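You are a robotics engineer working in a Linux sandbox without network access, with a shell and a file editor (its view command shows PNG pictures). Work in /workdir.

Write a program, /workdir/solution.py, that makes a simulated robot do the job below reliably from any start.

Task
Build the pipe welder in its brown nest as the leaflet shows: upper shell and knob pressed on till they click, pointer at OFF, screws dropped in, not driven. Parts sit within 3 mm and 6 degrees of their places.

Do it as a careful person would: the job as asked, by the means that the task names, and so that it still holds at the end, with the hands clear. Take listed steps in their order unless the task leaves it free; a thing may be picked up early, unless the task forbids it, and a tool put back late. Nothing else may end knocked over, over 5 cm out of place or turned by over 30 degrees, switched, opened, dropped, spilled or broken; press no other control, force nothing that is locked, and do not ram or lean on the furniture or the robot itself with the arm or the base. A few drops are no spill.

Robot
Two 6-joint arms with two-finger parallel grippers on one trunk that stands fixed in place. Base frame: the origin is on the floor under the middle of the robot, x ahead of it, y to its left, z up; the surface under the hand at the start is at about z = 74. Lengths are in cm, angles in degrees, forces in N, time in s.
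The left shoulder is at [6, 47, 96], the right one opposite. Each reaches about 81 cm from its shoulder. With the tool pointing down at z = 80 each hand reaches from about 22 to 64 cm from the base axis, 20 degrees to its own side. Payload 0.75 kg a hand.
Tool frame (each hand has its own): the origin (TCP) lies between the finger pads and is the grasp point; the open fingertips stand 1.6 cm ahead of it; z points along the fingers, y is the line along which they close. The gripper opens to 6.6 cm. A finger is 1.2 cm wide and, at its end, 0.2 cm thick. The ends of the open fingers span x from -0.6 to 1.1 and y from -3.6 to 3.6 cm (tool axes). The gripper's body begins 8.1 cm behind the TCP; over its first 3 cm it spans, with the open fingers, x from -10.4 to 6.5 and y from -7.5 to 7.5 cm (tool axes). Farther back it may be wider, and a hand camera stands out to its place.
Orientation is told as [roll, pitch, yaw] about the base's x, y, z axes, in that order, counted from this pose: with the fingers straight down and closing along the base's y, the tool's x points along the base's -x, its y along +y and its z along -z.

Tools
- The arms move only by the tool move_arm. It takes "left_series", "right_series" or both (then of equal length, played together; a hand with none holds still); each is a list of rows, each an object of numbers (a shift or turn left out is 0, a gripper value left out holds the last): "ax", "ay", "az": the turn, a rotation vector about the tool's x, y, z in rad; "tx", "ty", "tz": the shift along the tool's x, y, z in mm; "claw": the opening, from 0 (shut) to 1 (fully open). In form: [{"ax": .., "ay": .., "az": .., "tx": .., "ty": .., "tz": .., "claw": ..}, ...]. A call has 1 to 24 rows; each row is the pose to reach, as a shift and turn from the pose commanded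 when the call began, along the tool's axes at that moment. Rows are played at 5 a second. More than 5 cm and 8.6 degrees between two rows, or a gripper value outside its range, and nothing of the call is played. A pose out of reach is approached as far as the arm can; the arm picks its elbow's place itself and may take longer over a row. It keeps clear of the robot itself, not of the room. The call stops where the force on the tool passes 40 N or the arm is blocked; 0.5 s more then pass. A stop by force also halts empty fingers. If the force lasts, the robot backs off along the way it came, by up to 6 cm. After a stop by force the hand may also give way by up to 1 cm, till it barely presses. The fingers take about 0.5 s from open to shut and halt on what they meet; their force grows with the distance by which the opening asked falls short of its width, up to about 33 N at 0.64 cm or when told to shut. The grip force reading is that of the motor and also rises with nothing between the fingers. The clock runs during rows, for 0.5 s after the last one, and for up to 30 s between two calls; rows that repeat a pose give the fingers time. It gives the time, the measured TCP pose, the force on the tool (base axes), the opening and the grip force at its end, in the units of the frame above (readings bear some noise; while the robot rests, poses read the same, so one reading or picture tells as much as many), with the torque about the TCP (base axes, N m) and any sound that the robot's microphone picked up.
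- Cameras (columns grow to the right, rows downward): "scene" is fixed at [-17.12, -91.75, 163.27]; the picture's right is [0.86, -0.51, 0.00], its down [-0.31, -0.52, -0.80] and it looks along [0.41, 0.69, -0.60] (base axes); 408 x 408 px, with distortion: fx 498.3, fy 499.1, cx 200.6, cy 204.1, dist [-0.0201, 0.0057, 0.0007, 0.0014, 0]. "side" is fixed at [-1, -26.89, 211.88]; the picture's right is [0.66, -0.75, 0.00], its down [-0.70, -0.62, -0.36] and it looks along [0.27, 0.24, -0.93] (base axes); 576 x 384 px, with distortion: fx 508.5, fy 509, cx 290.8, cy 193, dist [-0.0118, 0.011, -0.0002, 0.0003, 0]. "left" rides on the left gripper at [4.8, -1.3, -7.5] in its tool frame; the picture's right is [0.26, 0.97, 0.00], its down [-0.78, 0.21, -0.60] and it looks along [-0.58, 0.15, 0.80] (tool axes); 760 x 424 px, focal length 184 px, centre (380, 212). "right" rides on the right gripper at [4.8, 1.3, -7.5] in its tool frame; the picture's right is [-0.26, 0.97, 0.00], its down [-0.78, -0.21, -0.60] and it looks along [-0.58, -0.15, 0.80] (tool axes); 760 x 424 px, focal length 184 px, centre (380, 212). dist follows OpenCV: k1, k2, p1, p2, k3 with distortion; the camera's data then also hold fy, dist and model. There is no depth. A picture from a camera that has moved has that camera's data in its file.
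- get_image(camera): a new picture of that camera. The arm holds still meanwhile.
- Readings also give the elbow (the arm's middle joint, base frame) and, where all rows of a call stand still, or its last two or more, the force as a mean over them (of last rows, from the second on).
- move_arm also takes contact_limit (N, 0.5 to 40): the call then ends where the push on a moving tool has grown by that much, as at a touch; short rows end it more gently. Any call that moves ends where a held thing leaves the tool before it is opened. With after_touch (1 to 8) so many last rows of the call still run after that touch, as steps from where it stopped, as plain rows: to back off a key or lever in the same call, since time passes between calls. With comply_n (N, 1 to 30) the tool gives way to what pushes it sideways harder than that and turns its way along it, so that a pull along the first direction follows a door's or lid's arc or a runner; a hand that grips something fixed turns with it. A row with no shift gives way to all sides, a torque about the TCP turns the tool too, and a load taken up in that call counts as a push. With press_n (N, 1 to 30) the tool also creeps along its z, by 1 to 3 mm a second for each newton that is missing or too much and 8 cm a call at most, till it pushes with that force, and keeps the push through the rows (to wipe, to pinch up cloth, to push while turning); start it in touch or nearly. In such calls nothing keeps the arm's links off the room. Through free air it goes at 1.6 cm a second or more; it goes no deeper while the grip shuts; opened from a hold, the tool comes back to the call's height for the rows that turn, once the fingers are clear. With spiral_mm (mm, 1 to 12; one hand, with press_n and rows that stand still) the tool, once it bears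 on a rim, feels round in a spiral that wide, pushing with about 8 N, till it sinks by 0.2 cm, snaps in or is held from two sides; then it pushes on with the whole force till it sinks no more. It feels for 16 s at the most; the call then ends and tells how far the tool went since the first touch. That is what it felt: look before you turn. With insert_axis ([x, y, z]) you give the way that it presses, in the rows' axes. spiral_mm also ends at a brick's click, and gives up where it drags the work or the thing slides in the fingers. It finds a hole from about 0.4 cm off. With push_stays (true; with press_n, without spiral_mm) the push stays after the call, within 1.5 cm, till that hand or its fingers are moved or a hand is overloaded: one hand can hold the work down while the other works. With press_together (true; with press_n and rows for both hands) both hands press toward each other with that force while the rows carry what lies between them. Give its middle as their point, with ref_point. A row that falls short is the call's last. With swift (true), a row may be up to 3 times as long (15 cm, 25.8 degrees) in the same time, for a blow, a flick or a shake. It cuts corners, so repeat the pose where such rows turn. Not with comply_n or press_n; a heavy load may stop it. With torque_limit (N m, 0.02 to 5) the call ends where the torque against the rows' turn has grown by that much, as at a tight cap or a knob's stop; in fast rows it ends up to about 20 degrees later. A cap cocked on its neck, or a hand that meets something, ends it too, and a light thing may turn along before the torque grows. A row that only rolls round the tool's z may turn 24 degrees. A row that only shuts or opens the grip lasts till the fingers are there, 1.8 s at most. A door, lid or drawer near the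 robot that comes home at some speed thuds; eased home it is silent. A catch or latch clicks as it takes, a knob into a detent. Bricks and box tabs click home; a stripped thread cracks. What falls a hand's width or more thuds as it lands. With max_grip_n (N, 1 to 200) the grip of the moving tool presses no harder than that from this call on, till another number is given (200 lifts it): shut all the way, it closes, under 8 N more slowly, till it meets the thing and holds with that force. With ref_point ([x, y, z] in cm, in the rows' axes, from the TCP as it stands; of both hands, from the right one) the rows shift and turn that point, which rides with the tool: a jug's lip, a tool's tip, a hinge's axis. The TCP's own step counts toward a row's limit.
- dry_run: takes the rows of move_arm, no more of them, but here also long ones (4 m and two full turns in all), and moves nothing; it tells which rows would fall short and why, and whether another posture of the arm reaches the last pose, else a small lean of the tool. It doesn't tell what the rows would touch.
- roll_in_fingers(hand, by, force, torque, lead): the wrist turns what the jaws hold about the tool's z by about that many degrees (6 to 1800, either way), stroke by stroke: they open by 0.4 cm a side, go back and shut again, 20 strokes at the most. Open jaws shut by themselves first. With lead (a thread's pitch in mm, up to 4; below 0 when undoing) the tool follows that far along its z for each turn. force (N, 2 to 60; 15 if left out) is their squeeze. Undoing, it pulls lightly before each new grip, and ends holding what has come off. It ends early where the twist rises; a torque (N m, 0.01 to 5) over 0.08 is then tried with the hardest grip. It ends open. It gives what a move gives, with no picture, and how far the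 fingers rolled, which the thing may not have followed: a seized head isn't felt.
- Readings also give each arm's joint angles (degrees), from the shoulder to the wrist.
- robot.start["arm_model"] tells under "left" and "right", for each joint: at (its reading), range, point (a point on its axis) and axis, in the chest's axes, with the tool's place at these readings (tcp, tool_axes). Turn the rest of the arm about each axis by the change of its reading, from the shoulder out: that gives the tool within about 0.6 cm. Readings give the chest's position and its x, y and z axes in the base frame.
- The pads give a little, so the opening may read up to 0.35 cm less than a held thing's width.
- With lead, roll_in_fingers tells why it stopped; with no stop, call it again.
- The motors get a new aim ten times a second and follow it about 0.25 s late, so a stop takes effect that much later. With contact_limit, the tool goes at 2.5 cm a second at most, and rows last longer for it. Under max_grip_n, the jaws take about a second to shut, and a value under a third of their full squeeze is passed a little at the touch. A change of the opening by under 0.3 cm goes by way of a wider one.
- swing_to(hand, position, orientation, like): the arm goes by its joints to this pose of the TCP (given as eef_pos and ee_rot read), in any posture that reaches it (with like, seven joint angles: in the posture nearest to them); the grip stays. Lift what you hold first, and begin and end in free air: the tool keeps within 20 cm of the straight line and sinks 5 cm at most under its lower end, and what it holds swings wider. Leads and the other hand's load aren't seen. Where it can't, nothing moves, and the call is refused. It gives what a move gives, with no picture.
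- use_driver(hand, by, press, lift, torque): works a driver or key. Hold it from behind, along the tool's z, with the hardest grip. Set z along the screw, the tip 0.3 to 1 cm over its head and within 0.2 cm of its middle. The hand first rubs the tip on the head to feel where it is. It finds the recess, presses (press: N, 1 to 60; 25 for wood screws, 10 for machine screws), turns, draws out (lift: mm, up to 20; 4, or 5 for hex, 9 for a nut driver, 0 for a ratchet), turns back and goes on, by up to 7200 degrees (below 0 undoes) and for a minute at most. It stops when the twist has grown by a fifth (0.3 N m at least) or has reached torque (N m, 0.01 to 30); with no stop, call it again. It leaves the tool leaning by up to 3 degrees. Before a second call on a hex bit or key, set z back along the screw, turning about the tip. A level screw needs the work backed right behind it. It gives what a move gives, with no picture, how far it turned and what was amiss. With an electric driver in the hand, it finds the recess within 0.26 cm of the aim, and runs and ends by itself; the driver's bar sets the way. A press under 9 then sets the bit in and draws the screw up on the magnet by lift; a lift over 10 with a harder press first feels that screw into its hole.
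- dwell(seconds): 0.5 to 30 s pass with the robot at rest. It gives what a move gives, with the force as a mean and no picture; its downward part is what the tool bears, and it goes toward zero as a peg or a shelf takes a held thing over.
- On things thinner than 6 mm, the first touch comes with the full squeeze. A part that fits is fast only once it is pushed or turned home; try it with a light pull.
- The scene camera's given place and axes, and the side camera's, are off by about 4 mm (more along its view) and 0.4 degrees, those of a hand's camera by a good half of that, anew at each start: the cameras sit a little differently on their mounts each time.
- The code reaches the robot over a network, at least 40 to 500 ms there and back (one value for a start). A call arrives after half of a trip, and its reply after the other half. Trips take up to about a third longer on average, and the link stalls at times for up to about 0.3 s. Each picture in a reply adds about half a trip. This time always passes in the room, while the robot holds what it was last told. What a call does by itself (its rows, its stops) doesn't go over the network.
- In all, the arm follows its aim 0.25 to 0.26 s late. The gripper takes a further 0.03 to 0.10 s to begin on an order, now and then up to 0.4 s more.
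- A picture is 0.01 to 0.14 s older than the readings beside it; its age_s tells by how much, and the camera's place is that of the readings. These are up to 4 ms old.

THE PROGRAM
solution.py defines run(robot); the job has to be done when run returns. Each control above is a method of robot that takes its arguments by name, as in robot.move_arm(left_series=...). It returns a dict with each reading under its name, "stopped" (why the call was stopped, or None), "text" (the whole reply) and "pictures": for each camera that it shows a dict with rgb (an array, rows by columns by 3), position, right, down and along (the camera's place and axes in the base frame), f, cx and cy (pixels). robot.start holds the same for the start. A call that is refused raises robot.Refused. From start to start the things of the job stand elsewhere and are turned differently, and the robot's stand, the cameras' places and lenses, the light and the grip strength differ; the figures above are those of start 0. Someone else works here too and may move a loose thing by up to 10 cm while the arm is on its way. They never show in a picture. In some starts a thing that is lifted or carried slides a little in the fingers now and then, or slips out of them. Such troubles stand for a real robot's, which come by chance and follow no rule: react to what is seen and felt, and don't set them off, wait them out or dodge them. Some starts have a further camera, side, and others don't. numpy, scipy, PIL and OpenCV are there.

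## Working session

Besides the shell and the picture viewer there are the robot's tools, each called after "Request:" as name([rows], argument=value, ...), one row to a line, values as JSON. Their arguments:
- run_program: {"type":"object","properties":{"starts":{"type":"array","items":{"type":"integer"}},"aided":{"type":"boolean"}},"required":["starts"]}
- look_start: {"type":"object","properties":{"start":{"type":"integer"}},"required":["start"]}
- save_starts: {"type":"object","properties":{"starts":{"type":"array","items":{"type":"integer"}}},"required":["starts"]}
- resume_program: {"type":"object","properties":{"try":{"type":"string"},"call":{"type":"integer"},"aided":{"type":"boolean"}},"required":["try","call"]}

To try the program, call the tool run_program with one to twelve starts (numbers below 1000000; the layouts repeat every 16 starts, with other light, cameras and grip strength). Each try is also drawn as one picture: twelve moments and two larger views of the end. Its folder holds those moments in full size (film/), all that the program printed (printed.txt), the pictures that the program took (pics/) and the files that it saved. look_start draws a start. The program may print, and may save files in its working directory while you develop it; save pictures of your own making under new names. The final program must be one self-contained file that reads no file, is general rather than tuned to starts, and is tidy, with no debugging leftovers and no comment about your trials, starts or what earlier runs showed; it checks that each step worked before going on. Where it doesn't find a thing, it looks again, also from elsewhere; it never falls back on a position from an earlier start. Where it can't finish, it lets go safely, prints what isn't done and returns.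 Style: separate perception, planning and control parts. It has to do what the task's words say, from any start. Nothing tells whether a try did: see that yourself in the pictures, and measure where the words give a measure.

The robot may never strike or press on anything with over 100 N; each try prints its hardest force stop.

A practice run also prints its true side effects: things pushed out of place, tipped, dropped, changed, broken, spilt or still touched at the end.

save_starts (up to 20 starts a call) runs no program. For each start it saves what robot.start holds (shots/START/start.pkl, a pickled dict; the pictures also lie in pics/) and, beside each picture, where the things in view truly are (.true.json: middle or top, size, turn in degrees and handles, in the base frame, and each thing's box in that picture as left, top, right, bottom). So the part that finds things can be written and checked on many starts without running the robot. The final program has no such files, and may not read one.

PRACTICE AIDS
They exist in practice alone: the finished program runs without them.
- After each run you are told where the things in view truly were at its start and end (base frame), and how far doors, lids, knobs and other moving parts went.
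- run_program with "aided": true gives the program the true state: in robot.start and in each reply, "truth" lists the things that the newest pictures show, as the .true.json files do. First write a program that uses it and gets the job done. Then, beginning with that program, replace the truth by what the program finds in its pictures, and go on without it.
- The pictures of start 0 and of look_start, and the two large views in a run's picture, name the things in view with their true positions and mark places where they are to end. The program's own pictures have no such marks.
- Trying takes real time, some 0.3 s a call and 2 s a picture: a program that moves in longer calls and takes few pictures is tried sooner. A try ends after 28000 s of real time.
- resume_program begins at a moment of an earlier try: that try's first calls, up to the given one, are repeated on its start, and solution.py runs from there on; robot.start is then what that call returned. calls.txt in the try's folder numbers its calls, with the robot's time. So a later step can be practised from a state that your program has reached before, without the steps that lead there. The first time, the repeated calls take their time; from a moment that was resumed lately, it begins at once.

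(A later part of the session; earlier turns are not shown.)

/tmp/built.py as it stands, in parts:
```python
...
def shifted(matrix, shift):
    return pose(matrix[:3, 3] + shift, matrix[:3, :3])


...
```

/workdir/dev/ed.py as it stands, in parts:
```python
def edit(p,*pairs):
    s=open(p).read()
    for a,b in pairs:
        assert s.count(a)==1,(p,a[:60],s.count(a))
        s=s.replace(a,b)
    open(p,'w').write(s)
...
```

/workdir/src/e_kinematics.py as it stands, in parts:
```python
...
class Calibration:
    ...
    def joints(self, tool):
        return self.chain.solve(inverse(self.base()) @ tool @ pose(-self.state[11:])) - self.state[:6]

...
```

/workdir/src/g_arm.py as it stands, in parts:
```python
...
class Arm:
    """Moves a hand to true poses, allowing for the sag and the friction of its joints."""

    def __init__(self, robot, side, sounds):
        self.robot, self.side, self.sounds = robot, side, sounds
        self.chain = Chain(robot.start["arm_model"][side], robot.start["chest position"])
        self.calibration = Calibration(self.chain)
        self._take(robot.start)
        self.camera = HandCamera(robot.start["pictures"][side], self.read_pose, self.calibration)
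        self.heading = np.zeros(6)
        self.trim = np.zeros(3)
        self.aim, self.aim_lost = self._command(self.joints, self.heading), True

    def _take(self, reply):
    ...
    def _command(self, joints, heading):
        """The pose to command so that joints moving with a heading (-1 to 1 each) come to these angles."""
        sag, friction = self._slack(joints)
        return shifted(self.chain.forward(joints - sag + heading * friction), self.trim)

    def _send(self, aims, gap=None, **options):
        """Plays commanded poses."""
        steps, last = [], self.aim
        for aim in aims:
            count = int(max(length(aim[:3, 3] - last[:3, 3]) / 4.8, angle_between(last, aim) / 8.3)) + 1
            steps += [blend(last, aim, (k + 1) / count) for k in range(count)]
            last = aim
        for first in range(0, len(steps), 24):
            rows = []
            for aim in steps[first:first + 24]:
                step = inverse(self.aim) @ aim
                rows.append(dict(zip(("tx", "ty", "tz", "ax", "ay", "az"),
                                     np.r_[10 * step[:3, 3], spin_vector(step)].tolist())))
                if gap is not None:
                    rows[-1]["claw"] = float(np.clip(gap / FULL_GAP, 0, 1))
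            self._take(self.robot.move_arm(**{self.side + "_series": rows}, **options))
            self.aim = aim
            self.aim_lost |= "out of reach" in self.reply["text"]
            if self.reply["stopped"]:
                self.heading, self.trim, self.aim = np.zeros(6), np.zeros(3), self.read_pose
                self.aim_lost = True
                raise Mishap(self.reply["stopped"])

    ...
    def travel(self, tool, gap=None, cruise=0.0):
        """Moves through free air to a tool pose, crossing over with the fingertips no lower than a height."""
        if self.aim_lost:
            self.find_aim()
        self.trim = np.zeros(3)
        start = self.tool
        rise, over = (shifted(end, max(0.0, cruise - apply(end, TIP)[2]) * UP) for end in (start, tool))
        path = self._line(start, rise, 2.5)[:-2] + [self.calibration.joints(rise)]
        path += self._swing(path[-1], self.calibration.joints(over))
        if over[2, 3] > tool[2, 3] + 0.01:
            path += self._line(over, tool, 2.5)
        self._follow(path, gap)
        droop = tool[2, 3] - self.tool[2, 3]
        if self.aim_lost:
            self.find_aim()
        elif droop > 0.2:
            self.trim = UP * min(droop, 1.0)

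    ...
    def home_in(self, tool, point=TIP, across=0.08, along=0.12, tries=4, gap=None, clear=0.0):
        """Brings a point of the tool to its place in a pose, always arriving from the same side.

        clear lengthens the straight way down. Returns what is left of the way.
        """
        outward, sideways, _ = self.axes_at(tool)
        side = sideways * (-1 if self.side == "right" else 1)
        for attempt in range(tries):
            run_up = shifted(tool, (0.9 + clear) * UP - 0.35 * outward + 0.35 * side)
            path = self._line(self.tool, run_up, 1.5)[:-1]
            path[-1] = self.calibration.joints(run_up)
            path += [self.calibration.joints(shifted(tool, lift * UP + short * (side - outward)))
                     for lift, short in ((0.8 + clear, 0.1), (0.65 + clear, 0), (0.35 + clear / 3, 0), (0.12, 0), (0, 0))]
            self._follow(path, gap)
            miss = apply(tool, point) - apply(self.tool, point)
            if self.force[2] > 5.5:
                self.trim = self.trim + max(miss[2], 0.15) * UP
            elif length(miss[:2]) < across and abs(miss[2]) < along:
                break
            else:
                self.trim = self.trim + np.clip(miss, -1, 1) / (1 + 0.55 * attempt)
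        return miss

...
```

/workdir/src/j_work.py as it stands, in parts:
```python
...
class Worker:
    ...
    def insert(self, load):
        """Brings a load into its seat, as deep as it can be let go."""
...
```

```bash
cd /workdir; cat dev/t_head.py; cat dev/t_lie.py; cat dev/sol_scr.py; cat dev/sol_full.py; cat build.py; cat dev/ed.py
```

```text
from lib import *
import lib, pickle
LOG['f']=open('/dev/null','w'); LOG['pics']=False
class Done(BaseException): pass
out=[]; ctx={}
def standing(k,name,views,place):
    sc=k.scene
    t=k.active.reply.get('truth'); t=t['things'] if isinstance(t,dict) else t
    S=[np.array(x['centre']) for x in t if x['name']=='shell screw']
    names=['screw %d'%i for i in range(1,6)]
    ground=Relief(sc.station,[(BENCH_TOP+STATION).moved(sc.station)]+sc.solids(names))
    for v in views:
        ev=Evidence(v,ground)
        for n in names:
            for where,p in zip(('seat','rack'),sc.stands(n)):
                head=apply(p,[0,0,2.6]); px=v.project(head)
                if length(head-v.eye)>(24 if n==name else 19) or not v.usable(px[None]).all() or v.local(head)[2]<4: continue
                if n!=name and (where=='rack')!=(length(place[:3,3]-sc.seat(name)[:3,3])>3): continue
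                occ=any(length(s-apply(p,[0,0,1.33]))<0.5 for s in S) or (where=='seat' and n in sc.seated) or (where=='rack' and n>name)
                ray=unit(head-v.eye); a=unit(np.cross(ray,UP)); b=np.cross(ray,a); g=np.arange(-.6,.61,.05)
                P=v.project(head+g[:,None,None]*b+g[None,:,None]*a).astype(np.float32)
                if not v.usable(P[8:17,8:17].reshape(-1,2)).all(): continue
                f=lambda im:cv2.remap(im.astype(np.float32),P[...,0],P[...,1],cv2.INTER_LINEAR)
                out.append(dict(run=ctx['run'],own=n==name,n=n,where=where,occ=occ,rgb=f(ev.rgb),raw=f(v.rgb),sur=f(ev.surprise)))
    raise Done
Lookout.standing=standing
for run in sys.argv[2:]:
    run=run.replace('_','_start')
    for l in open('/workdir/runs/%s/log.txt'%run):
        w=l.split()
        if len(w)>3 and w[2]=='ATTEMPT' and w[3]=='screw' and int(w[5])<3:
            try:
                R,wk,name=restore(run,int(w[1][1:])); ctx.update(R=R,run=run[-2:]+' c'+w[1])
                if wk.upset: wk.recover()
                if wk.load is None: wk.lookout.locate(name,int(w[5])>0)
                wk.advance(name,False)
            except (Mishap,SystemExit,StopIteration,Done) as e: pass
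pickle.dump(out,open(sys.argv[1],'wb')); print(len(out))
from lib import *
import lib, pickle
LOG['f']=open('/dev/null','w'); LOG['pics']=False
class Done(BaseException): pass
out=[]; ctx={}
def take_stock(k,views,names,near=None,reach=0.0):
    R=ctx['R']; out.append(dict(run=ctx['run'],name=ctx['name'],scene=k.scene,views=views,near=near,truth=ctx['truth'],s=ctx['s']))
    raise Done
Lookout.take_stock=take_stock
for run in sorted(glob.glob('/workdir/runs/%s_start*'%sys.argv[1])):
    run=os.path.basename(run); L=[l.split() for l in open('/workdir/runs/%s/log.txt'%run)]
    n=-1; lying=[]
    for k,kw,o in replies(run):
        if o is None: continue
        n+=1; t=o.get('truth'); t=t['things'] if isinstance(t,dict) else t or []
        lying+=[(n,np.array(x['centre']),x['yaw'],x['tilt']) for x in t if x['name']=='shell screw' and x['tilt']>30 and k=='get_image']
    seen=set()
    for w,prev in zip(L[1:],L):
        if len(w)>3 and w[2]=='ATTEMPT' and w[3]=='screw' and int(w[5])>0 and w[4] not in seen:
            c=int(w[1][1:]); T=[x for x in lying if c<x[0]<c+110]
            if not T: continue
            try:
                R,wk,name=restore(run,c); ctx.update(R=R,run=run+' c%d'%c,name=name,truth=T,s=int(run.split('start')[1]))
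                if wk.upset: wk.recover()
                if wk.load is None: wk.lookout.locate(name,True)
            except Done: seen.add(w[4]); print(ctx['run'],name,len(out[-1]['views']),{(tuple(x[1]),x[2],x[3]) for x in T}.pop())
            except (Mishap,SystemExit,StopIteration) as e: pass
pickle.dump(out,open('/tmp/lie%s.pkl'%sys.argv[1],'wb'))
import sys; sys.path.insert(0,'/workdir/dev')
import lib, traceback
from lib import *
lib.ATTEMPTS=5
class Late(BaseException): pass
def run(robot):
    s,R=dev_robot(robot); k=Lookout(R); k.prepare(); w=Worker(k); bad=[]
    inner=lib.note
    def timed(*a,**kw):
        inner(*a,**kw)
        if a[0] in('ATTEMPT','TRY') and LOG['clock']>950: raise Late()
    lib.note=timed
    for n in KINDS:
        if not (n.endswith('shell') or n[:5] in('screw','dial ','point')): continue
        try: ok=w.install(n)
        except Late: bad.append('late '+n); break
        except Exception:
            note('CRASH',traceback.format_exc()); ok=False; w.upset=True
        dev_truth(R,k.scene,n,s); note('STEP',n,ok,'cpu',time.process_time())
        if not ok:
            bad.append(n); w.withdraw()
            if n.endswith('shell') or len(bad)>2: break
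    print('bad',bad)
import sys; sys.path.insert(0,'/workdir/dev')
import lib, traceback
from lib import *
lib.ATTEMPTS=7
class Late(BaseException): pass
def run(robot):
    s,R=dev_robot(robot); k=Lookout(R); k.prepare(); w=Worker(k); bad=[]
    inner=lib.note
    def timed(*a,**kw):
        inner(*a,**kw)
        if a[0]=='ATTEMPT' and LOG['clock']>2100: raise Late()
    lib.note=timed
    for n in KINDS:
        try: ok=w.install(n)
        except Late: bad.append('late '+n); break
        except Exception:
            note('CRASH',traceback.format_exc()); ok=False; w.upset=True
        dev_truth(R,k.scene,n,s); note('STEP',n,ok,'cpu',time.process_time())
        if not ok:
            bad.append(n); w.withdraw()
            if n.endswith('shell') or len(bad)>2: break
    w.withdraw(); print('bad',bad)
"""src/*.py -> solution.py, without the development notes"""
import ast,glob,sys,builtins,symtable
out=[]
for f in sorted(glob.glob('/workdir/src/*.py')):
    text=open(f).read(); lines=text.split('\n'); drop=set()
    for node in ast.walk(ast.parse(text)):
        dev=(isinstance(node,ast.Expr) and isinstance(node.value,ast.Call) and getattr(node.value.func,'id','')=='note'
             or isinstance(node,ast.Assign) and getattr(node.targets[0],'id','')=='trace'
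             or isinstance(node,ast.AugAssign) and getattr(node.target,'id','')=='trace')
        if dev: drop|=set(range(node.lineno-1,node.end_lineno))
    out.append('\n'.join(l for i,l in enumerate(lines) if i not in drop).strip('\n'))
text='\n\n\n'.join(out)+'\n'; compile(text,'solution.py','exec')
top=symtable.symtable(text,'s','exec'); defined={s.get_name() for s in top.get_symbols() if s.is_assigned() or s.is_imported() or s.is_namespace()}; used=set()
def walk(t):
    for s in t.get_symbols():
        if s.is_referenced() and (s.is_global() or t is top): used.add(s.get_name())
        elif t is not top and t.get_type()=='function' and s.is_local() and not s.is_referenced() and not s.is_parameter() and s.get_name()!='_' and not any(s.get_name() in c.get_identifiers() for c in t.get_children()): print('unused local',t.get_name(),s.get_name())
    for c in t.get_children(): walk(c)
walk(top)
print('undefined',used-defined-set(dir(builtins)),'unused',defined-used)
print('long',[(i+1,len(l)) for i,l in enumerate(text.split('\n')) if len(l)>120])
open(sys.argv[1] if len(sys.argv)>1 else '/workdir/solution.py','w').write(text); print(len(text.split('\n')),'lines')
def edit(p,*pairs):
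    s=open(p).read()
    for a,b in pairs:
        assert s.count(a)==1,(p,a[:60],s.count(a))
        s=s.replace(a,b)
    open(p,'w').write(s)
def between(p,a,b):
    s=open(p).read(); i=s.index(a); return s[i:s.index(b,i)]
```

```bash
cd /workdir; cat > /tmp/e1.py <<'EOF'
import sys; sys.path.insert(0,'/workdir/dev')
from ed import *
edit('/workdir/src/g_arm.py',
('''    """Moves a hand to true poses, allowing for the sag and the friction of its joints."""
''','''    """Moves a hand to true poses, allowing for the sag and the friction of its joints.

    droop: how far a load draws the hand down. trim: how far past a goal it has to aim at the place where it is.
    """
'''),
('''        self.trim = np.zeros(3)
        self.aim, self.aim_lost = self._command''','''        self.droop, self.trim = 0.0, np.zeros(3)
        self.aim, self.aim_lost = self._command'''),
('heading * friction), self.trim)','heading * friction), self.droop * UP)'),
('''                self.heading, self.trim, self.aim = np.zeros(6), np.zeros(3), self.read_pose
                self.aim_lost = True
''','''                self.heading, self.droop, self.trim = np.zeros(6), 0.0, np.zeros(3)
                self.aim, self.aim_lost = self.read_pose, True
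'''),
('''        self.trim = np.zeros(3)
        start = self.tool
''','''        self.droop, self.trim = 0.0, np.zeros(3)
        start = self.tool
'''),
('self.trim = UP * min(droop, 1.0)','self.droop = min(droop, 1.0)'),
('''            run_up = shifted(tool, (0.9 + clear) * UP - 0.35 * outward + 0.35 * side)
''','''            goal = shifted(tool, self.trim)
            run_up = shifted(goal, (0.9 + clear) * UP - 0.35 * outward + 0.35 * side)
'''),
('''self.calibration.joints(shifted(tool, lift * UP + short * (side - outward)))''','''self.calibration.joints(shifted(goal, lift * UP + short * (side - outward)))'''),
)
EOF
python /tmp/e1.py; grep -n "trim" src/*.py; cat src/e_kinematics.py | sed -n 1,132p; cat /tmp/hd.py
```

```text
src/g_arm.py:14:    droop: how far a load draws the hand down. trim: how far past a goal it has to aim at the place where it is.
src/g_arm.py:24:        self.droop, self.trim = 0.0, np.zeros(3)
src/g_arm.py:73:                self.heading, self.droop, self.trim = np.zeros(6), 0.0, np.zeros(3)
src/g_arm.py:111:        self.droop, self.trim = 0.0, np.zeros(3)
src/g_arm.py:202:            goal = shifted(tool, self.trim)
src/g_arm.py:211:                self.trim = self.trim + max(miss[2], 0.15) * UP
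src/g_arm.py:215:                self.trim = self.trim + np.clip(miss, -1, 1) / (1 + 0.55 * attempt)
# ======================================================================================
# Control: the arms
# ======================================================================================

DOWN = np.diag([-1.0, 1.0, -1.0, 1.0])


def about_y(angle):
    c, s = np.cos(angle), np.sin(angle)
    return np.array([[c, 0, s], [0, 1, 0], [-s, 0, c]])


def about_z(angle):
    c, s = np.cos(angle), np.sin(angle)
    return np.array([[c, -s, 0], [s, c, 0], [0, 0, 1]])


class Chain:
    """An arm's kinematics. Joints, in degrees: waist, shoulder, elbow, forearm roll, wrist, spin."""

    MARGINS = np.array([5, 1.5, 5, 10, 4, 8])

    def __init__(self, model, chest):
        points = np.array(model["point"]) + np.round(chest)
        self.shoulder = points[1]
        upper = points[3] - points[1]
        self.upper, self.fore = length(upper), length(points[5] - points[3])
        self.hand = length(np.array(model["tcp"]) + np.round(chest) - points[5])
        self.crook = np.arctan2(length(upper[:2]), upper[2]) - np.radians(model["at"][1])
        self.limits = np.array(model["range"])[[0, 1, 3, 4, 5, 6]]

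    def frames(self, joints):
        """The tool's pose, and a point on and the direction of each joint's axis."""
        q = np.radians(joints)
        waist = about_z(q[0])
        elbow = self.shoulder + self.upper * (waist @ about_y(q[1] + self.crook))[:, 2]
        fore = waist @ about_y(q[1] + q[2])
        wrist = elbow + self.fore * fore[:, 2]
        rolled = fore @ about_z(q[3])
        tool = rolled @ about_y(q[4]) @ about_z(q[5])
        points = np.array([self.shoulder, self.shoulder, elbow, wrist, wrist, wrist])
        axes = np.array([UP, waist[:, 1], waist[:, 1], fore[:, 2], rolled[:, 1], tool[:, 2]])
        return pose(wrist + self.hand * tool[:, 2], tool), points, axes

    def forward(self, joints):
        return self.frames(joints)[0]

    def jacobian(self, joints):
        """The tool's shift (cm) and turn (rad) for one degree of each joint."""
        tool, points, axes = self.frames(joints)
        return np.radians(np.vstack([np.cross(axes, tool[:3, 3] - points).T, axes.T]))

    def stretch(self, tool):
        """How much nearer than its full reach the wrist stays to the shoulder."""
        return self.upper + self.fore - length(tool[:3, 3] - self.hand * tool[:3, 2] - self.shoulder)

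    def solve(self, tool):
        """The joints that give a pose; for a pose out of reach, those of the stretched arm."""
        wrist = tool[:3, 3] - self.hand * tool[:3, 2] - self.shoulder
        cosine = (wrist @ wrist - self.upper ** 2 - self.fore ** 2) / (2 * self.upper * self.fore)
        bend = np.arccos(np.clip(cosine, -1, 1))
        waist = np.arctan2(wrist[1], wrist[0])
        upper = np.arctan2(length(wrist[:2]), wrist[2]) - np.arctan2(
            self.fore * np.sin(bend), self.upper + self.fore * np.cos(bend))
        rest = (about_z(waist) @ about_y(upper + bend)).T @ tool[:3, :3]
        return np.degrees([waist, upper - self.crook, bend + self.crook, np.arctan2(rest[1, 2], rest[0, 2]),
                           np.arccos(np.clip(rest[2, 2], -1, 1)), np.arctan2(rest[2, 1], -rest[2, 0])])

    def reaches(self, tool, spare=0.8):
        """Whether a pose lies well inside the arm's range."""
        joints = self.solve(tool)
        inside = (joints > self.limits[:, 0] + self.MARGINS).all() and (joints < self.limits[:, 1] - self.MARGINS).all()
        return bool(inside and self.stretch(tool) > spare and joints[4] > 15 and abs(joints[3]) < 100)

    def bearing(self, point):
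        return float(np.degrees(np.arctan2(point[1] - self.shoulder[1], point[0] - self.shoulder[0])))


class Calibration:
    """Where a hand truly is for a reading of its motors, as learned from its pictures.

    The unknowns are six joint offsets, a shift and two tilts of the shoulder, and a shift of the fingers.
    """

    SPREAD = np.array([2.0, 0.4, 0.5, 2.5, 2.0, 3.5, 1.5, 1.5, 0.3, 0.1, 0.1, 0.06, 0.06, 0.08])
    SCATTER = np.linalg.inv(belief(0.03, 0.04))

    def __init__(self, chain):
        self.chain = chain
        self.forget()

    def forget(self):
        self.state, self.covariance = np.zeros(len(self.SPREAD)), np.diag(self.SPREAD ** 2)
        self.sightings = []

    def base(self):
        tilt = spin(np.radians(np.r_[self.state[9:11], 0]))
        return pose(self.chain.shoulder + self.state[6:9], tilt) @ pose(-self.chain.shoulder)

    def tool(self, joints):
        return self.base() @ self.chain.forward(joints + self.state[:6]) @ pose(self.state[11:])

    def joints(self, tool):
        return self.chain.solve(inverse(self.base()) @ tool @ pose(-self.state[11:])) - self.state[:6]

    def effects(self, joints):
        """The tool's pose, and how each unknown nudges it."""
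        tool = self.tool(joints)
        tilts = np.radians(np.c_[np.cross(np.eye(3)[:2], tool[:3, 3] - self.chain.shoulder), np.eye(3)[:2]]).T
        return tool, np.hstack([self.chain.jacobian(joints + self.state[:6]), np.eye(6)[:, :3], tilts,
                                np.eye(6)[:, :3] @ tool[:3, :3]])

    def doubt(self, joints):
        """The covariance of the tool's pose."""
        effects = self.effects(joints)[1]
        return effects @ self.covariance @ effects.T + self.SCATTER

    def learn(self, joints, tool, information):
        """Takes in a pose that a picture showed, and solves anew; sightings that disagree count less."""
        weight = np.linalg.inv(np.linalg.inv(information + 1e-6 * np.eye(6)) + self.SCATTER)
        self.sightings = self.sightings[:20] + self.sightings[20:][-19:] + [(joints, tool, weight)]
        for attempt in range(3 if len(self.sightings) < 6 else 1):
            total = np.diag(self.SPREAD ** -2.0)
            pull = -total @ self.state
            for joints, seen, weight in self.sightings:
                expected, effects = self.effects(joints)
                miss = difference(expected, seen)
                trust = 1 if len(self.sightings) < 6 and attempt == 0 else 1 / (1 + miss @ weight @ miss / 40)
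                total = total + trust * effects.T @ weight @ effects
                pull = pull + trust * effects.T @ weight @ miss
            self.covariance = np.linalg.inv(total)
            self.state = self.state + self.covariance @ pull
import pickle,numpy as np,cv2
D=pickle.load(open('/tmp/h1.pkl','rb'))+pickle.load(open('/tmp/h2.pkl','rb'))
g=np.arange(-.6,.61,.05); r=np.hypot(*np.meshgrid(g,g))
def sc(d):
    rgb=d['rgb']; sat=np.ptp(rgb,axis=-1)/(rgb.max(-1)+20)
    v=np.clip((0.42-sat)/0.2,0,1)*(rgb.max(-1)>70)*np.clip(d['sur']/0.25,0,1)
    m=cv2.filter2D(v.astype(np.float32),-1,((r<0.21)/(r<0.21).sum())[8:17,8:17].astype(np.float32))
    return m[r<0.16].max()
for w in('seat','rack'):
  for o in(True,False):
    s=np.array(sorted(sc(d) for d in D if d['where']==w and d['occ']==o)); print(w,o,len(s),s[:8].round(2),s[-8:].round(2))
S=[d for d in D if d['where']=='seat']
P=sorted([d for d in S if not d['occ']],key=sc)[::-1][24:56]+sorted([d for d in D if d['where']=='rack' and not d['occ']],key=sc)[::-1][:16]
ims=[]
for d in P:
    im=cv2.resize(np.clip(d['raw'],0,255).astype(np.uint8)[...,::-1],(125,125),interpolation=cv2.INTER_CUBIC).copy()
    cv2.putText(im,'%s %s %.2f'%(d['run'][:2],d['n'][-1]+'*'*d['own'],sc(d)),(2,12),0,.42,(255,0,255),1); ims.append(im)
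cv2.imwrite('/workdir/v/a.png',np.vstack([np.hstack(ims[i:i+8]) for i in range(0,48,8)]))
```

```bash
cd /workdir; cat src/c_vision.py | sed -n 1,269p; cat dev/lib.py
```

```text
# ======================================================================================
# Perception: pictures, and fitting shapes to them
# ======================================================================================


class View:
    """A picture and the pose of its camera (x to the right, y down, z along the view)."""

    def __init__(self, picture, camera=None):
        self.rgb = picture["rgb"]
        self.focal = np.array([picture["f"], picture.get("fy", picture["f"])], float)
        self.centre = np.array([picture["cx"], picture["cy"]], float) - PIXEL_ORIGIN
        axes = nearest_rotation(np.array([picture["right"], picture["down"], picture["along"]]).T)
        self.camera = pose(picture["position"], axes) if camera is None else camera
        self.size = np.array(self.rgb.shape[1::-1])
        self.hidden = np.zeros(self.rgb.shape[:2], np.uint8)
        self._smooth = None

    @property
    def eye(self):
        return self.camera[:3, 3]

    def local(self, points):
        return (np.asarray(points, float) - self.eye) @ self.camera[:3, :3]

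    def project(self, points):
        local = self.local(points)
        return local[..., :2] / np.maximum(local[..., 2:], 0.3) * self.focal + self.centre

    def pixels(self):
        return np.stack(np.meshgrid(*map(np.arange, self.size)), -1)

    def rays(self, pixels):
        """Directions through pixels, scaled to unit depth."""
        flat = (np.asarray(pixels, float) - self.centre) / self.focal
        return flat @ self.camera[:3, :2].T + self.camera[:3, 2]

    def mask(self, solid, margin):
        """The pixels that a solid takes up, and a margin of pixels round them."""
        mask = np.zeros_like(self.hidden)
        for face in np.clip(self.project(solid.faces), -4000, 4000):
            cv2.fillConvexPoly(mask, np.rint(face * 8).astype(np.int32), 1, cv2.LINE_8, 3)
        return cv2.dilate(mask, np.ones((2 * margin + 1, 2 * margin + 1), np.uint8))

    def cover(self, solid, margin):
        self.hidden = self.hidden | self.mask(solid, margin)

    def on_level(self, pixels, z):
        rays = self.rays(pixels)
        return self.eye + rays * ((z - self.eye[2]) / np.minimum(rays[..., 2], -1e-3))[..., None]

    def usable(self, pixels, margin=2):
        """Which pixels lie in the picture and aren't covered by the fingers."""
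        inside = ((pixels >= margin) & (pixels <= self.size - 1 - margin)).all(-1)
        whole = np.clip(np.rint(pixels), 0, self.size - 1).astype(int)
        return inside & (self.hidden[whole[..., 1], whole[..., 0]] == 0)

    def colours(self, pixels):
        if self._smooth is None:
            self._smooth = cv2.GaussianBlur(self.rgb * np.uint16(256), (0, 0), 0.6)
        flat = pixels.reshape(-1, 2).astype(np.float32)
        padded = np.zeros((-(-max(len(flat), 1) // 256) * 256, 2), np.float32)
        padded[:len(flat)] = flat
        found = cv2.remap(self._smooth, padded.reshape(-1, 256, 2), None, cv2.INTER_LINEAR,
                          borderMode=cv2.BORDER_REPLICATE)
        return found.reshape(-1, 3)[:len(flat)].reshape(pixels.shape[:-1] + (3,)) / 256


PIXEL_ORIGIN = 0.5


def cast(solid, eye, rays):
    """For each ray from the eye, the first face of a solid that it meets (or -1) and how far along."""
    corners = solid.faces - eye
    levels = np.einsum("fk,fk->f", corners[:, 0], solid.normals)
    front = np.flatnonzero(levels < -1e-9)
    faces, depths = np.full(len(rays), -1), np.full(len(rays), np.inf)
    if not len(front) or not len(rays):
        return faces, depths
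    corners = corners[front]
    walls = np.cross(np.roll(corners, -1, 1), corners).astype(np.float32)
    rays32 = rays.astype(np.float32)
    inside = rays32 @ walls[:, 0].T >= 0
    for side in (1, 2, 3):
        inside &= rays32 @ walls[:, side].T >= 0
    ray, face = np.nonzero(inside)
    face = front[face]
    depth = levels[face] / np.minimum(np.einsum("nk,nk->n", rays[ray], solid.normals[face]), -1e-9)
    order = np.argsort(-depth)
    faces[ray[order]], depths[ray[order]] = face[order], depth[order]
    return faces, depths


def shaded(solid, faces):
    """The colours of faces as lit from above."""
    return solid.colours[faces] * (0.55 + 0.45 * solid.normals[faces, 2:])


def sample_lines(view, lines, spacing):
    """Evenly spaced points on the lines in a picture: each one's line, its share of that, and its normal."""
    local = view.local(lines)
    low, high = -view.centre / view.focal, (view.size - view.centre) / view.focal
    margins = np.concatenate([local[..., :2] - low * local[..., 2:], high * local[..., 2:] - local[..., :2],
                              local[..., 2:] - 1.0], 2)
    crossings = margins[:, 0] / (margins[:, 0] - margins[:, 1] + 1e-12)
    shares = np.c_[np.where(margins[:, 0] < 0, crossings, 0).max(1), np.where(margins[:, 1] < 0, crossings, 1).min(1)]
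    seen = (shares[:, 1] > shares[:, 0]) & (margins.max(1) > 0).all(1)
    ends = lines[:, :1] + (lines[:, 1:] - lines[:, :1]) * np.clip(shares, 0, 1)[..., None]
    pixels, depths = view.project(ends), view.local(ends)[..., 2]
    spans = np.linalg.norm(pixels[:, 1] - pixels[:, 0], axis=1) * seen / spacing
    marks = np.r_[0, np.cumsum(spans)]
    stops = np.arange(0.5, marks[-1])
    line = np.searchsorted(marks, stops) - 1
    edge = 0.1 / (1 + spans[line])
    along = np.clip((stops - marks[line]) / spans[line], edge, 1 - edge)
    along = along * depths[line, 0] / (along * depths[line, 0] + (1 - along) * depths[line, 1])
    normals = unit(pixels[line, 1] - pixels[line, 0])[:, ::-1] * [1, -1]
    return line, shares[line, 0] + along * (shares[line, 1] - shares[line, 0]), normals


class Outline:
    """Points on the edges of a solid that show in a view, with the contrast expected across each."""

    def __init__(self, view, solid, place, others=None, spacing=3.0, rim_only=False):
        lines = apply(place, solid.lines)
        line, share, normals = sample_lines(view, lines, spacing)
        points = lines[line, 0] + (lines[line, 1] - lines[line, 0]) * share[:, None]
        pixels = view.project(points)
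        keep = view.usable(pixels)
        normals, points, pixels = normals[keep], points[keep], pixels[keep]

        world = solid.moved(place) if others is None else solid.moved(place) + others
        sides = pixels + np.array([-0.03, 0.03])[:, None, None] * normals
        faces, depths = (a.reshape(2, -1) for a in cast(world, view.eye, view.rays(sides.reshape(-1, 2))))
        depth = view.local(points)[:, 2]
        own = (faces >= 0) & (faces < len(solid.faces)) & (np.abs(depths - depth) < 0.06 + 0.002 * depth)
        depths = np.minimum(depths, 1e3)
        step = np.abs(depths[0] - depths[1]) > 0.12
        crease = np.einsum("nk,nk->n", *world.normals[faces]) < 0.8
        painted = np.abs(world.colours[faces[0]] - world.colours[faces[1]]).max(1) > 1
        keep = own.any(0) & (depths.min(0) > depth - 0.06 - 0.002 * depth) & (step | crease | painted)
        if rim_only:
            keep &= (faces < 0).any(0)
        shades = shaded(world, faces) * np.where(step & ~painted & (depths > depths[::-1]), 0.8, 1.0)[..., None]

        self.points = apply(inverse(place), points[keep])
        self.normals = normals[keep]
        self.shades = shades[:, keep]
        self.open = faces[:, keep] < 0
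        self.marks = (own.all(0) & ~step & ~crease)[keep]

    def __len__(self):
        return len(self.points)

    def slopes(self, view, place, offsets):
        """How strongly the picture changes as expected across each point, at offsets along its normal."""
        pixels = view.project(apply(place, self.points))
        along = self.normals[:, ::-1] * [1, -1]
        grid = pixels[:, None] + self.normals[:, None] * np.r_[offsets[0] - 0.5, offsets + 0.5][:, None]
        profile = sum(view.colours(grid + k * along[:, None]) for k in (-1, 0, 1)) / 3
        change = np.diff(profile, axis=1)
        contrast = self.shades[1] - self.shades[0]
        known = ~self.open.any(0) & (np.linalg.norm(contrast, axis=1) > 8)
        directed = np.einsum("nok,nk->no", change, unit(contrast))
        plain = np.linalg.norm(change, axis=2)
        slopes = np.where(known[:, None], np.maximum(directed, 0.3 * plain), plain)
        usable = view.usable(grid, 0)
        return pixels, slopes * (usable[:, 1:] & usable[:, :-1])

    def matches(self, view, place, reach):
        """Up to three edges in the picture near each point: their places along its normal, and strengths."""
        offsets = np.arange(-reach - 1.0, reach + 1.5)
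        pixels, slopes = self.slopes(view, place, offsets)
        before, middle, after = slopes[:, :-2], slopes[:, 1:-1], slopes[:, 2:]
        peaks = np.where((middle >= before) & (middle > after) & (before > 0) & (after > 0), middle, 0)
        finer = offsets[1:-1] + 0.5 * (after - before) / np.maximum(2 * middle - before - after, 1e-6)
        best = np.argsort(-peaks, axis=1)[:, :3]
        strengths = np.take_along_axis(peaks, best, 1)
        places = np.clip(np.take_along_axis(finer, best, 1), -reach - 1, reach + 1)
        return np.einsum("nk,nk->n", pixels, self.normals)[:, None] + places, strengths


def pick_matches(levels, places, strengths, tolerance):
    """For each point, the miss to its likeliest edge and the weight that this deserves."""
    misses = places - levels[:, None]
    worth = strengths ** 2 / (strengths ** 2 + WEAK_EDGE ** 2)
    worth = worth * np.sqrt(strengths / np.maximum(strengths.max(1, keepdims=True), 1e-6))
    weights = worth / (1 + (misses / tolerance) ** 2) ** 2
    best = weights.argmax(1)[:, None]
    return np.take_along_axis(misses, best, 1)[:, 0], np.take_along_axis(weights, best, 1)[:, 0]


WEAK_EDGE = 7.0
EDGE_NOISE = 2.5


def level_gradients(view, points, normals, pivot):
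    """How the pixels of points move along their normals when their body is nudged about a pivot."""
    local = view.local(points)
    scaled = normals * view.focal / local[:, 2:]
    by_shift = np.c_[scaled, -np.einsum("nk,nk->n", scaled, local[:, :2] / local[:, 2:])] @ view.camera[:3, :3].T
    return np.c_[by_shift, np.cross(points - pivot, by_shift)]


def belief(shift, turning, axes=None):
    """The information matrix of a pose known to within a shift and a turn (one value or three each)."""
    spreads = np.r_[np.broadcast_to(shift, 3), np.radians(np.broadcast_to(turning, 3))]
    frame = np.kron(np.eye(2), np.eye(3) if axes is None else axes[:3, :3])
    return frame @ np.diag(spreads ** -2.0) @ frame.T


def carried(information, lever):
    """The information about a nudge, restated for a pivot that lies a lever away from the old one."""
    carry = np.eye(6)
    carry[:3, 3:] = np.cross(np.eye(3), lever)
    return carry.T @ information @ carry


class Fit:
    """A solid's pose as fitted to some views.

    support is the share of its edges that the pictures bear out. In credit, marks on its faces count as a bonus.
    """

    def __init__(self, views, solid, start, prior, others=None, reaches=(5, 3, 2), spacing=3.0, expected=None,
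                 rim_only=False):
        expected = start if expected is None else expected
        self.place, self.information, self.support, self.credit, self.count = start, prior, 0.0, 0.0, 0
        for number, reach in enumerate(reaches):
            if number == 0 or reaches[number - 1] > 3:
                self.outlines = [(view, Outline(view, solid, self.place, others, spacing, rim_only)) for view in views]
            seen = [(view, outline) + outline.matches(view, self.place, reach)
                    for view, outline in self.outlines if len(outline) > 5]
            if not seen:
                return
            for tolerance in np.geomspace(reach, max(0.8, reach / 3), 5):
                misses, weights, gradients = map(np.concatenate, zip(*[self._pulls(*item, tolerance) for item in seen]))
                weighted = gradients.T * weights / EDGE_NOISE ** 2
                self.information = weighted @ gradients + prior
                pull = weighted @ misses + prior @ difference(self.place, expected)
                self.place = nudged(self.place, np.linalg.solve(self.information, pull))
        self.weights, self.support, self.count = weights, float(weights.mean()), len(weights)
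        marks = np.concatenate([outline.marks for _, outline, _, _ in seen])
        self.credit = float(np.sum(np.where(marks, 0.5 * (weights - 0.2), weights)) / max(np.sum(~marks), 6))

    def _pulls(self, view, outline, places, strengths, tolerance):
        points = apply(self.place, outline.points)
        levels = np.einsum("nk,nk->n", view.project(points), outline.normals)
        return pick_matches(levels, places, strengths, tolerance) + (
            level_gradients(view, points, outline.normals, self.place[:3, 3]),)


def slide(view, solid, place, reach, others=None, spacing=4.0):
    """Shifts a pose across the view, by up to reach pixels, to where its edges match the picture best."""
    outline = Outline(view, solid, place, others, spacing)
    if len(outline) < 6:
        return place, 0.0
    span = int(reach * 1.42) + 2
    _, slopes = outline.slopes(view, place, np.arange(-span, span + 0.5))
    worth = slopes ** 2 / (slopes ** 2 + (2 * WEAK_EDGE) ** 2)
    worth = cv2.blur(cv2.dilate(worth.astype(np.float32), np.ones((1, 3))), (3, 1))
    steps = np.arange(-reach, reach + 0.5, 1.5)
    shifts = np.stack(np.meshgrid(steps, steps), -1).reshape(-1, 2)
    columns = np.rint(outline.normals @ shifts.T).astype(int) + span
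    scores = np.take_along_axis(worth, columns, 1).mean(0)
    middle = apply(place, outline.points).mean(0)
    pixel = view.project(middle)
    old, new = unit(view.rays(np.array([pixel, pixel + shifts[scores.argmax()]])))
    return shifted(place, (new - old) * length(middle - view.eye)), float(scores.max())
"""exec all src modules into one namespace"""
import os
os.environ.setdefault('OPENBLAS_NUM_THREADS','1')
import re,glob,pickle,sys,time,json
for _f in sorted(glob.glob(os.environ.get('SRC','/workdir/src')+'/*.py')): exec(compile(open(_f).read(),_f,'exec'),globals())
np.set_printoptions(precision=3,suppress=True,linewidth=200)
def tile(ims,w):
    ims=list(ims)
    while len(ims)%w: ims.append(ims[0]*0)
    return np.vstack([np.hstack(ims[i:i+w]) for i in range(0,len(ims),w)])
def label(im,t,y=16): return cv2.putText(np.ascontiguousarray(im),str(t),(4,y),0,.5,(255,0,255),1,cv2.LINE_AA)
def save(im,f='a'): cv2.imwrite(f'/workdir/v/{f}.png',np.ascontiguousarray(im[...,::-1]))
def Kmat(v): return np.array([[v.focal[0],0,v.centre[0]],[0,v.focal[1],v.centre[1]],[0,0,1]])
def ortho(v,frame,x0,x1,y0,y1,z,S,grid=True):
    """plane z of frame; image right = +x, up = +y"""
    o=apply(frame,[x0,y1,z]); H=Kmat(v)@v.camera[:3,:3].T@np.c_[frame[:3,0]/S,-frame[:3,1]/S,o-v.eye]
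    im=cv2.warpPerspective(v.rgb,H,(int((x1-x0)*S),int((y1-y0)*S)),flags=cv2.INTER_CUBIC|cv2.WARP_INVERSE_MAP)
    return gridded(im,x0,x1,y0,y1,S) if grid else im
def gridded(im,x0,x1,y0,y1,S):
    im=np.ascontiguousarray(im)
    for x in range(int(np.ceil(x0)),int(x1)+1):
        cv2.putText(im,str(x),(int((x-x0)*S)-5,12),0,.4,(255,0,255),1)
        for y in range(int(np.ceil(y0)),int(y1)+1): cv2.drawMarker(im,(int(round((x-x0)*S)),int(round((y1-y)*S))),(0,0,255),0,5)
    for y in range(int(np.ceil(y0)),int(y1)+1): cv2.putText(im,str(y),(0,int((y1-y)*S)+4),0,.4,(255,0,255),1)
    return im
def crop(v,c,half,n,pts=(),gamma=1.0):
    """virtual camera aimed at c; pts = list of (world points, colour)"""
    a=np.asarray(c)-v.eye; D=length(a); a=a/D; r=unit(-v.camera[:3,0]+a*(a@v.camera[:3,0])); d=np.cross(a,r); f=n/2*D/half
    K=np.array([[f,0,n/2],[0,f,n/2],[0,0,1]]); B=np.c_[r,d,a]
    im=cv2.warpPerspective(v.rgb,Kmat(v)@v.camera[:3,:3].T@B@np.linalg.inv(K),(n,n),flags=cv2.INTER_CUBIC|cv2.WARP_INVERSE_MAP)
    if gamma!=1: im=(255*(im/255.)**gamma).astype(np.uint8)
    for P,col in pts:
        if not len(P): continue
        u=(np.asarray(P)-v.eye)@B@K.T; u=u[:,:2]/u[:,2:]
        for x,y in u:
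            if 0<=x<n and 0<=y<n: cv2.circle(im,(int(x*16),int(y*16)),12,col,-1,cv2.LINE_AA,4)
    return im
def edgepts(v,solid,place,others=None,spacing=1.5): return apply(place,Outline(v,solid,place,others,spacing).points)
def overlay(v,items,s=2):
    im=cv2.resize(v.rgb,None,fx=s,fy=s,interpolation=cv2.INTER_CUBIC)
    for P,col in items:
        if len(P):
            for x,y in (v.project(P)+.5)*s-.5:
                if abs(x)<5000 and abs(y)<5000: cv2.circle(im,(int(x*16),int(y*16)),10,col,-1,cv2.LINE_AA,4)
    return im[::-1,::-1].copy()
def truth(s):
    T={}
    for f in glob.glob(f'/workdir/shots/{s%16}/pics/*.true.json'):
        for t in json.load(open(f))['things']: T[t['name']]=t
    return T
def goff(s): return np.array(truth(s)['mica shield']['centre'])-[58.4,-33,76]
def startof(s): return pickle.load(open(f'/workdir/shots/{s}/start.pkl','rb'))
def rot_rpy(rpy): return Rotation.from_euler('xyz',rpy,degrees=True).as_matrix()@np.diag([-1.,1,-1])
def tool_of(r,h): return pose(r[h+'_eef_pos'],rot_rpy(r[h+'_ee_rot']))
def data012(s): return pickle.load(open(f'/workdir/runs/012_start{s}/data.pkl','rb'))
def zoom(im,x0,x1,y0,y1,S,gamma=1.,step=10):
    """raw pixel crop with tick labels"""
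    c=cv2.resize(im[y0:y1,x0:x1],None,fx=S,fy=S,interpolation=cv2.INTER_CUBIC)
    c=np.ascontiguousarray((255*(c/255.)**gamma).astype(np.uint8))
    for x in range(-(-x0//step)*step,x1,step):
        cv2.putText(c,str(x),(int((x-x0+.5)*S)-10,10),0,.35,(255,0,255),1)
        for y in range(-(-y0//step)*step,y1,step): cv2.circle(c,(int((x-x0+.5)*S),int((y-y0+.5)*S)),1,(255,0,255),-1)
    for y in range(-(-y0//step)*step,y1,step): cv2.putText(c,str(y),(0,int((y-y0+.5)*S)+4),0,.35,(255,0,255),1)
    return c
def mask_fingers(v,cam,gap,grow=3):
    t=View({'rgb':v.rgb,'f':v.focal[0],'cx':380,'cy':212,'right':[1,0,0],'down':[0,1,0],'along':[0,0,1],'position':[0,0,0]},cam)
    m=np.zeros(v.rgb.shape[:2],np.uint8)
    for q in t.project(fingers(gap).faces): cv2.fillConvexPoly(m,np.rint(q*8).astype(np.int32),1,8,3)
    m[362:]=1; v.hidden=cv2.dilate(m,np.ones((2*grow+1,2*grow+1),np.uint8))
def handeye(shots,h):
    """shots = [(pic,reading)] -> nominal, corrected camera-in-tool"""
    from fitter import Group,bundle
    cam=[inverse(tool_of(r,h))@View(p).camera for p,r in shots]
    c=pose(np.median([k[:3,3] for k in cam],0),nearest_rotation(sum(k[:3,:3] for k in cam))); items=[]
    for p,r in shots:
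        gap=round(r[h+'_finger_gap'],2)
        if gap<.5: continue
        v=View(p,shifted(c,-c[:3,3])); v.hidden[335:]=1; items.append((v,gap))
    g=Group(pose(),belief([.2,.2,.45],.15,c),items)
    bundle(lambda P,a:fingers(a).at(*-c[:3,3]),{},[],[g],(25,18,12,8,4,2),6.,rim=True,verbose=False)
    return c,inverse(g.place@pose(-c[:3,3]))@shifted(c,-c[:3,3])
def station_pose(s): return flat_pose(*(goff(s)+[44.2,2,74]),-90)
def views(s,name=None):
    T,res=pickle.load(open(f'/tmp/views{s}.pkl','rb')); return [v for n,h,v in res if name is None or n.startswith(name)]
def showfit(v,fit,s=1):
    p=apply(fit.place,fit.outline.points); return label(overlay(v,[(p[fit.weights<.4],(255,0,0)),(p[fit.weights>=.4],(0,0,255))],s),'%.2f %d'%(fit.support,fit.count))
def best_views(V,c,n,maxd=30,elev=(0,90)):
    L=[]
    for v in V:
        d=np.asarray(c)-v.eye; e=np.degrees(np.arcsin(-unit(d)[2]))
        if v.local(c)[2]>2 and v.usable(v.project(c)+np.array([[0,0],[12,0],[-12,0],[0,12],[0,-12]])).all() and length(d)<maxd and elev[0]<=e<=elev[1]: L.append((length(d)*unit(v.local(c))[2],v))
    L.sort(key=lambda x:x[0]); return [v for _,v in L[:n]]
def scan_truth(s):
    T=pickle.load(open(f'/tmp/views{s}.pkl','rb'))[0]; return T if isinstance(T,dict) else {t['name']:t for t in T}
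def part_pose(s,name):
    t=truth(s)[name]; return flat_pose(t['centre'][0],t['centre'][1],t['foot_top_z'][0],t['yaw'])
def median_ortho(V,F,x0,x1,y0,y1,z,S,minel=40):
    acc=0;W=0
    xs,ys=np.meshgrid(x0+np.arange(int((x1-x0)*S))/S,y1-np.arange(int((y1-y0)*S))/S); P=apply(F,np.stack([xs,ys,0*xs+z],-1))
    for v in V:
        px=v.project(P); d=P-v.eye; D=np.linalg.norm(d,axis=-1); el=-d[...,2]/D
        w=(v.usable(px)&(v.local(P)[...,2]>1))*(el**2/D*10)**8
        im=cv2.remap(v.rgb,px.astype(np.float32),None,cv2.INTER_CUBIC).astype(float); acc=acc+im*w[...,None]; W=W+w
    return gridded((acc/np.maximum(W,1e-30)[...,None]).clip(0,255).astype(np.uint8),x0,x1,y0,y1,S)
def true_place(t,name):
    """pose from a truth entry (tilt direction unknown -> flat)"""
    k=KINDS[name]; p=flat_pose(*t['centre'],t['yaw'])
    return p@pose([0,0,-t['size'][2]/2])
def true_scene(s):
    sc=Scene(station_pose(s)); T=truth(s)
    for n in KINDS:
        if n in T and KINDS[n].home is None: sc.places[n]=true_place(T[n],n)
    if 'leaflet' in T: t=T['leaflet']; sc.leaflet=flat_pose(*t['centre'][:2],74,t['yaw'])@pose([0,-9.65,0])
    return sc
class FakeRobot:
    def __init__(s,k): s.start=startof(k)
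LOG={'f':None,'n':0,'robot':None,'pics':True}
def _fmt(a):
    if isinstance(a,np.ndarray):
        if a.shape==(6,): return '[%s|%s]'%(' '.join('%.1f'%(10*x) for x in a[:3]),' '.join('%.1f'%np.degrees(x) for x in a[3:]))
        return '['+' '.join('%.2f'%x for x in a.ravel())+']'
    return '%.2f'%a if isinstance(a,float) else str(a)
def state(L): return "(%.1f %.1f %.1f F%.0f)" % (*(10 * about_z(np.pi / 2) @ (-L.miss() - L.kind.entry * UP)), L.arm.force[2])
class _P(pickle.Pickler):
    def persistent_id(s,o): return 'robot' if isinstance(o,(Spy,Replay)) else None
class _U(pickle.Unpickler):
    def persistent_load(s,p): return s.robot
def load_snapshot(f,robot):
    u=_U(open(f,'rb')); u.robot=robot; return u.load()
def note(*a,view=None,fit=None,screw=None,snapshot=None):
    if LOG['f'] is None: LOG['f']=open('log.txt','w')
    tag=''; im=None
    if snapshot is not None and LOG.get('record'):
        os.makedirs('snaps',exist_ok=True); _P(open('snaps/%04d.pkl'%LOG.get('calls',0),'wb')).dump(snapshot)
    if fit is not None and fit.count and LOG['pics']: im=fitpics(fit)[-1]
    if screw is not None and LOG['pics']:
        S=screw; im=crop(S.views[-1],apply(S.place,[0,0,1.1]),2.0,360,[([apply(S.place,S.HEAD)+S.head@S.axes,S.place[:3,3]+S.end@S.axes],(255,0,0))],.8)
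    if im is not None:
        LOG['n']+=1; tag='#%d'%LOG['n']; os.makedirs('fits',exist_ok=True); cv2.imwrite('fits/%03d.jpg'%LOG['n'],label(im,tag+' '+' '.join(map(_fmt,a[:3])))[...,::-1])
    print('%d c%d'%(LOG.get('clock',0),LOG.get('calls',0)),*map(_fmt,a),tag,file=LOG['f'],flush=True)
class Spy:
    """robot wrapper that keeps the clock and the truth, and records the replies"""
    def __init__(s,r): s.r=r; s.start=r.start; s.Refused=r.Refused; s.truth={}; s.all=[]; s.rec=open('replies.pkl','wb'); pickle.dump(('start',{},dict(r.start)),s.rec); LOG['record']=True
    def __getattr__(s,k):
        f=getattr(s.r,k)
        def g(*a,**kw):
            try: o=f(*a,**kw)
            except s.Refused as e:
                note('REFUSED',k,str(e)[:200]); pickle.dump((k,kw,None),s.rec); raise
            pickle.dump((k,kw,dict(o)),s.rec); s.rec.flush(); digest(s,o)
            return o
        return g
def digest(s,o):
    LOG['calls']=LOG.get('calls',0)+1; LOG['clock']=o.get('clock',LOG.get('clock',0))
    if o.get('truth'):
        t=o['truth']; s.all=t['things'] if isinstance(t,dict) else t; s.truth={x['name']:x for x in s.all}
    if o.get('stopped'): note('STOPPED',o['stopped'][:110])
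    if o.get('heard'): note('SOUND',o['heard'])
def replies(run):
    f=open('/workdir/runs/%s/replies.pkl'%run,'rb')
    while True:
        try: yield pickle.load(f)
        except (EOFError,pickle.UnpicklingError): return
class Replay:
    """plays a run's recorded replies from a call on"""
    class Refused(Exception): pass
    def __init__(s,run,call=0):
        s.it=replies(run); s.start=next(s.it)[2]; s.truth={}; s.all=[]; n=0
        while n<call: n+=next(s.it)[2] is not None
        LOG['calls']=call
    def __getattr__(s,k):
        if k.startswith('_'): raise AttributeError(k)
        def g(*a,**kw):
            kk,_,o=next(s.it)
            if kk!=k: raise SystemExit('replay diverged at %d: %s for %s'%(LOG['calls'],k,kk))
            if o is None: raise s.Refused()
            digest(s,o); return o
        return g
def restore(run,call):
    R=Replay(run,call); w,name=load_snapshot('/workdir/runs/%s/snaps/%04d.pkl'%(run,call),R); return R,w,name
def said(arm): return ' / '.join(l for l in arm.reply['text'].split('\n') if not l.startswith(('left_','right_','clock','chest','left joints','right joints')))
def dev_robot(robot):
    s=int(re.findall(r'start(\d+)',os.getcwd())[-1]); R=LOG['robot']=Spy(robot); dev_fill(R,s); return s,R
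def dev_truth(R,sc,n,s):
    M=sc.station@inverse(station_pose(s)); seat=inverse(M)@sc.seat(n)
    t=R.truth.get(n) or (min((x for x in R.all if x['name']=='shell screw'),key=lambda x:length(x['centre']-apply(seat,KINDS[n].middle)),default=None) if n[:5]=='screw' else None)
    if t: note('TRUTH',n,apply(inverse(seat),t['centre'])-KINDS[n].middle,'yaw',round(wrap(t['yaw']-yaw_of(seat),360/KINDS[n].turns)),'tilt',t['tilt'])
def dev_fill(R,s):
    """a resumed run's start lacks pictures and arm model"""
    R.start=st=dict(R.start); st['pictures']=dict(st.get('pictures') or {})
    for h in ('left','right'):
        if h not in st['pictures']: st['pictures'][h]=R.get_image(camera=h)['pictures'][h]
    for k in ('arm_model','chest position'):
        if k not in st: st[k]=startof(s%16)[k]

def fitpics(fit,n=360,dots=True):
    o=[];k=0
    for v,ol in fit.outlines:
        if len(ol)<6: continue
        p=apply(fit.place,ol.points); w=fit.weights[k:k+len(ol)]; k+=len(ol); c=(p.min(0)+p.max(0))/2
        o.append(crop(v,c,max(2.2,length(p.max(0)-p.min(0))*.6),n,[(p[w<.4],(255,0,0)),(p[w>=.4],(0,255,255))] if dots else [],.8))
    return o
def loadviews(f):
    o=[]
    for d in pickle.load(open(f,'rb')): v=View.__new__(View); v.__dict__=d; o.append(v)
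    return o
def survey_of(s):
    """views, estimated station, map from true base frame to the program's"""
    st=pickle.load(open('/tmp/st%d.pkl'%s,'rb')); return loadviews('/tmp/sv%d.pkl'%s),st,st@inverse(station_pose(s))
```

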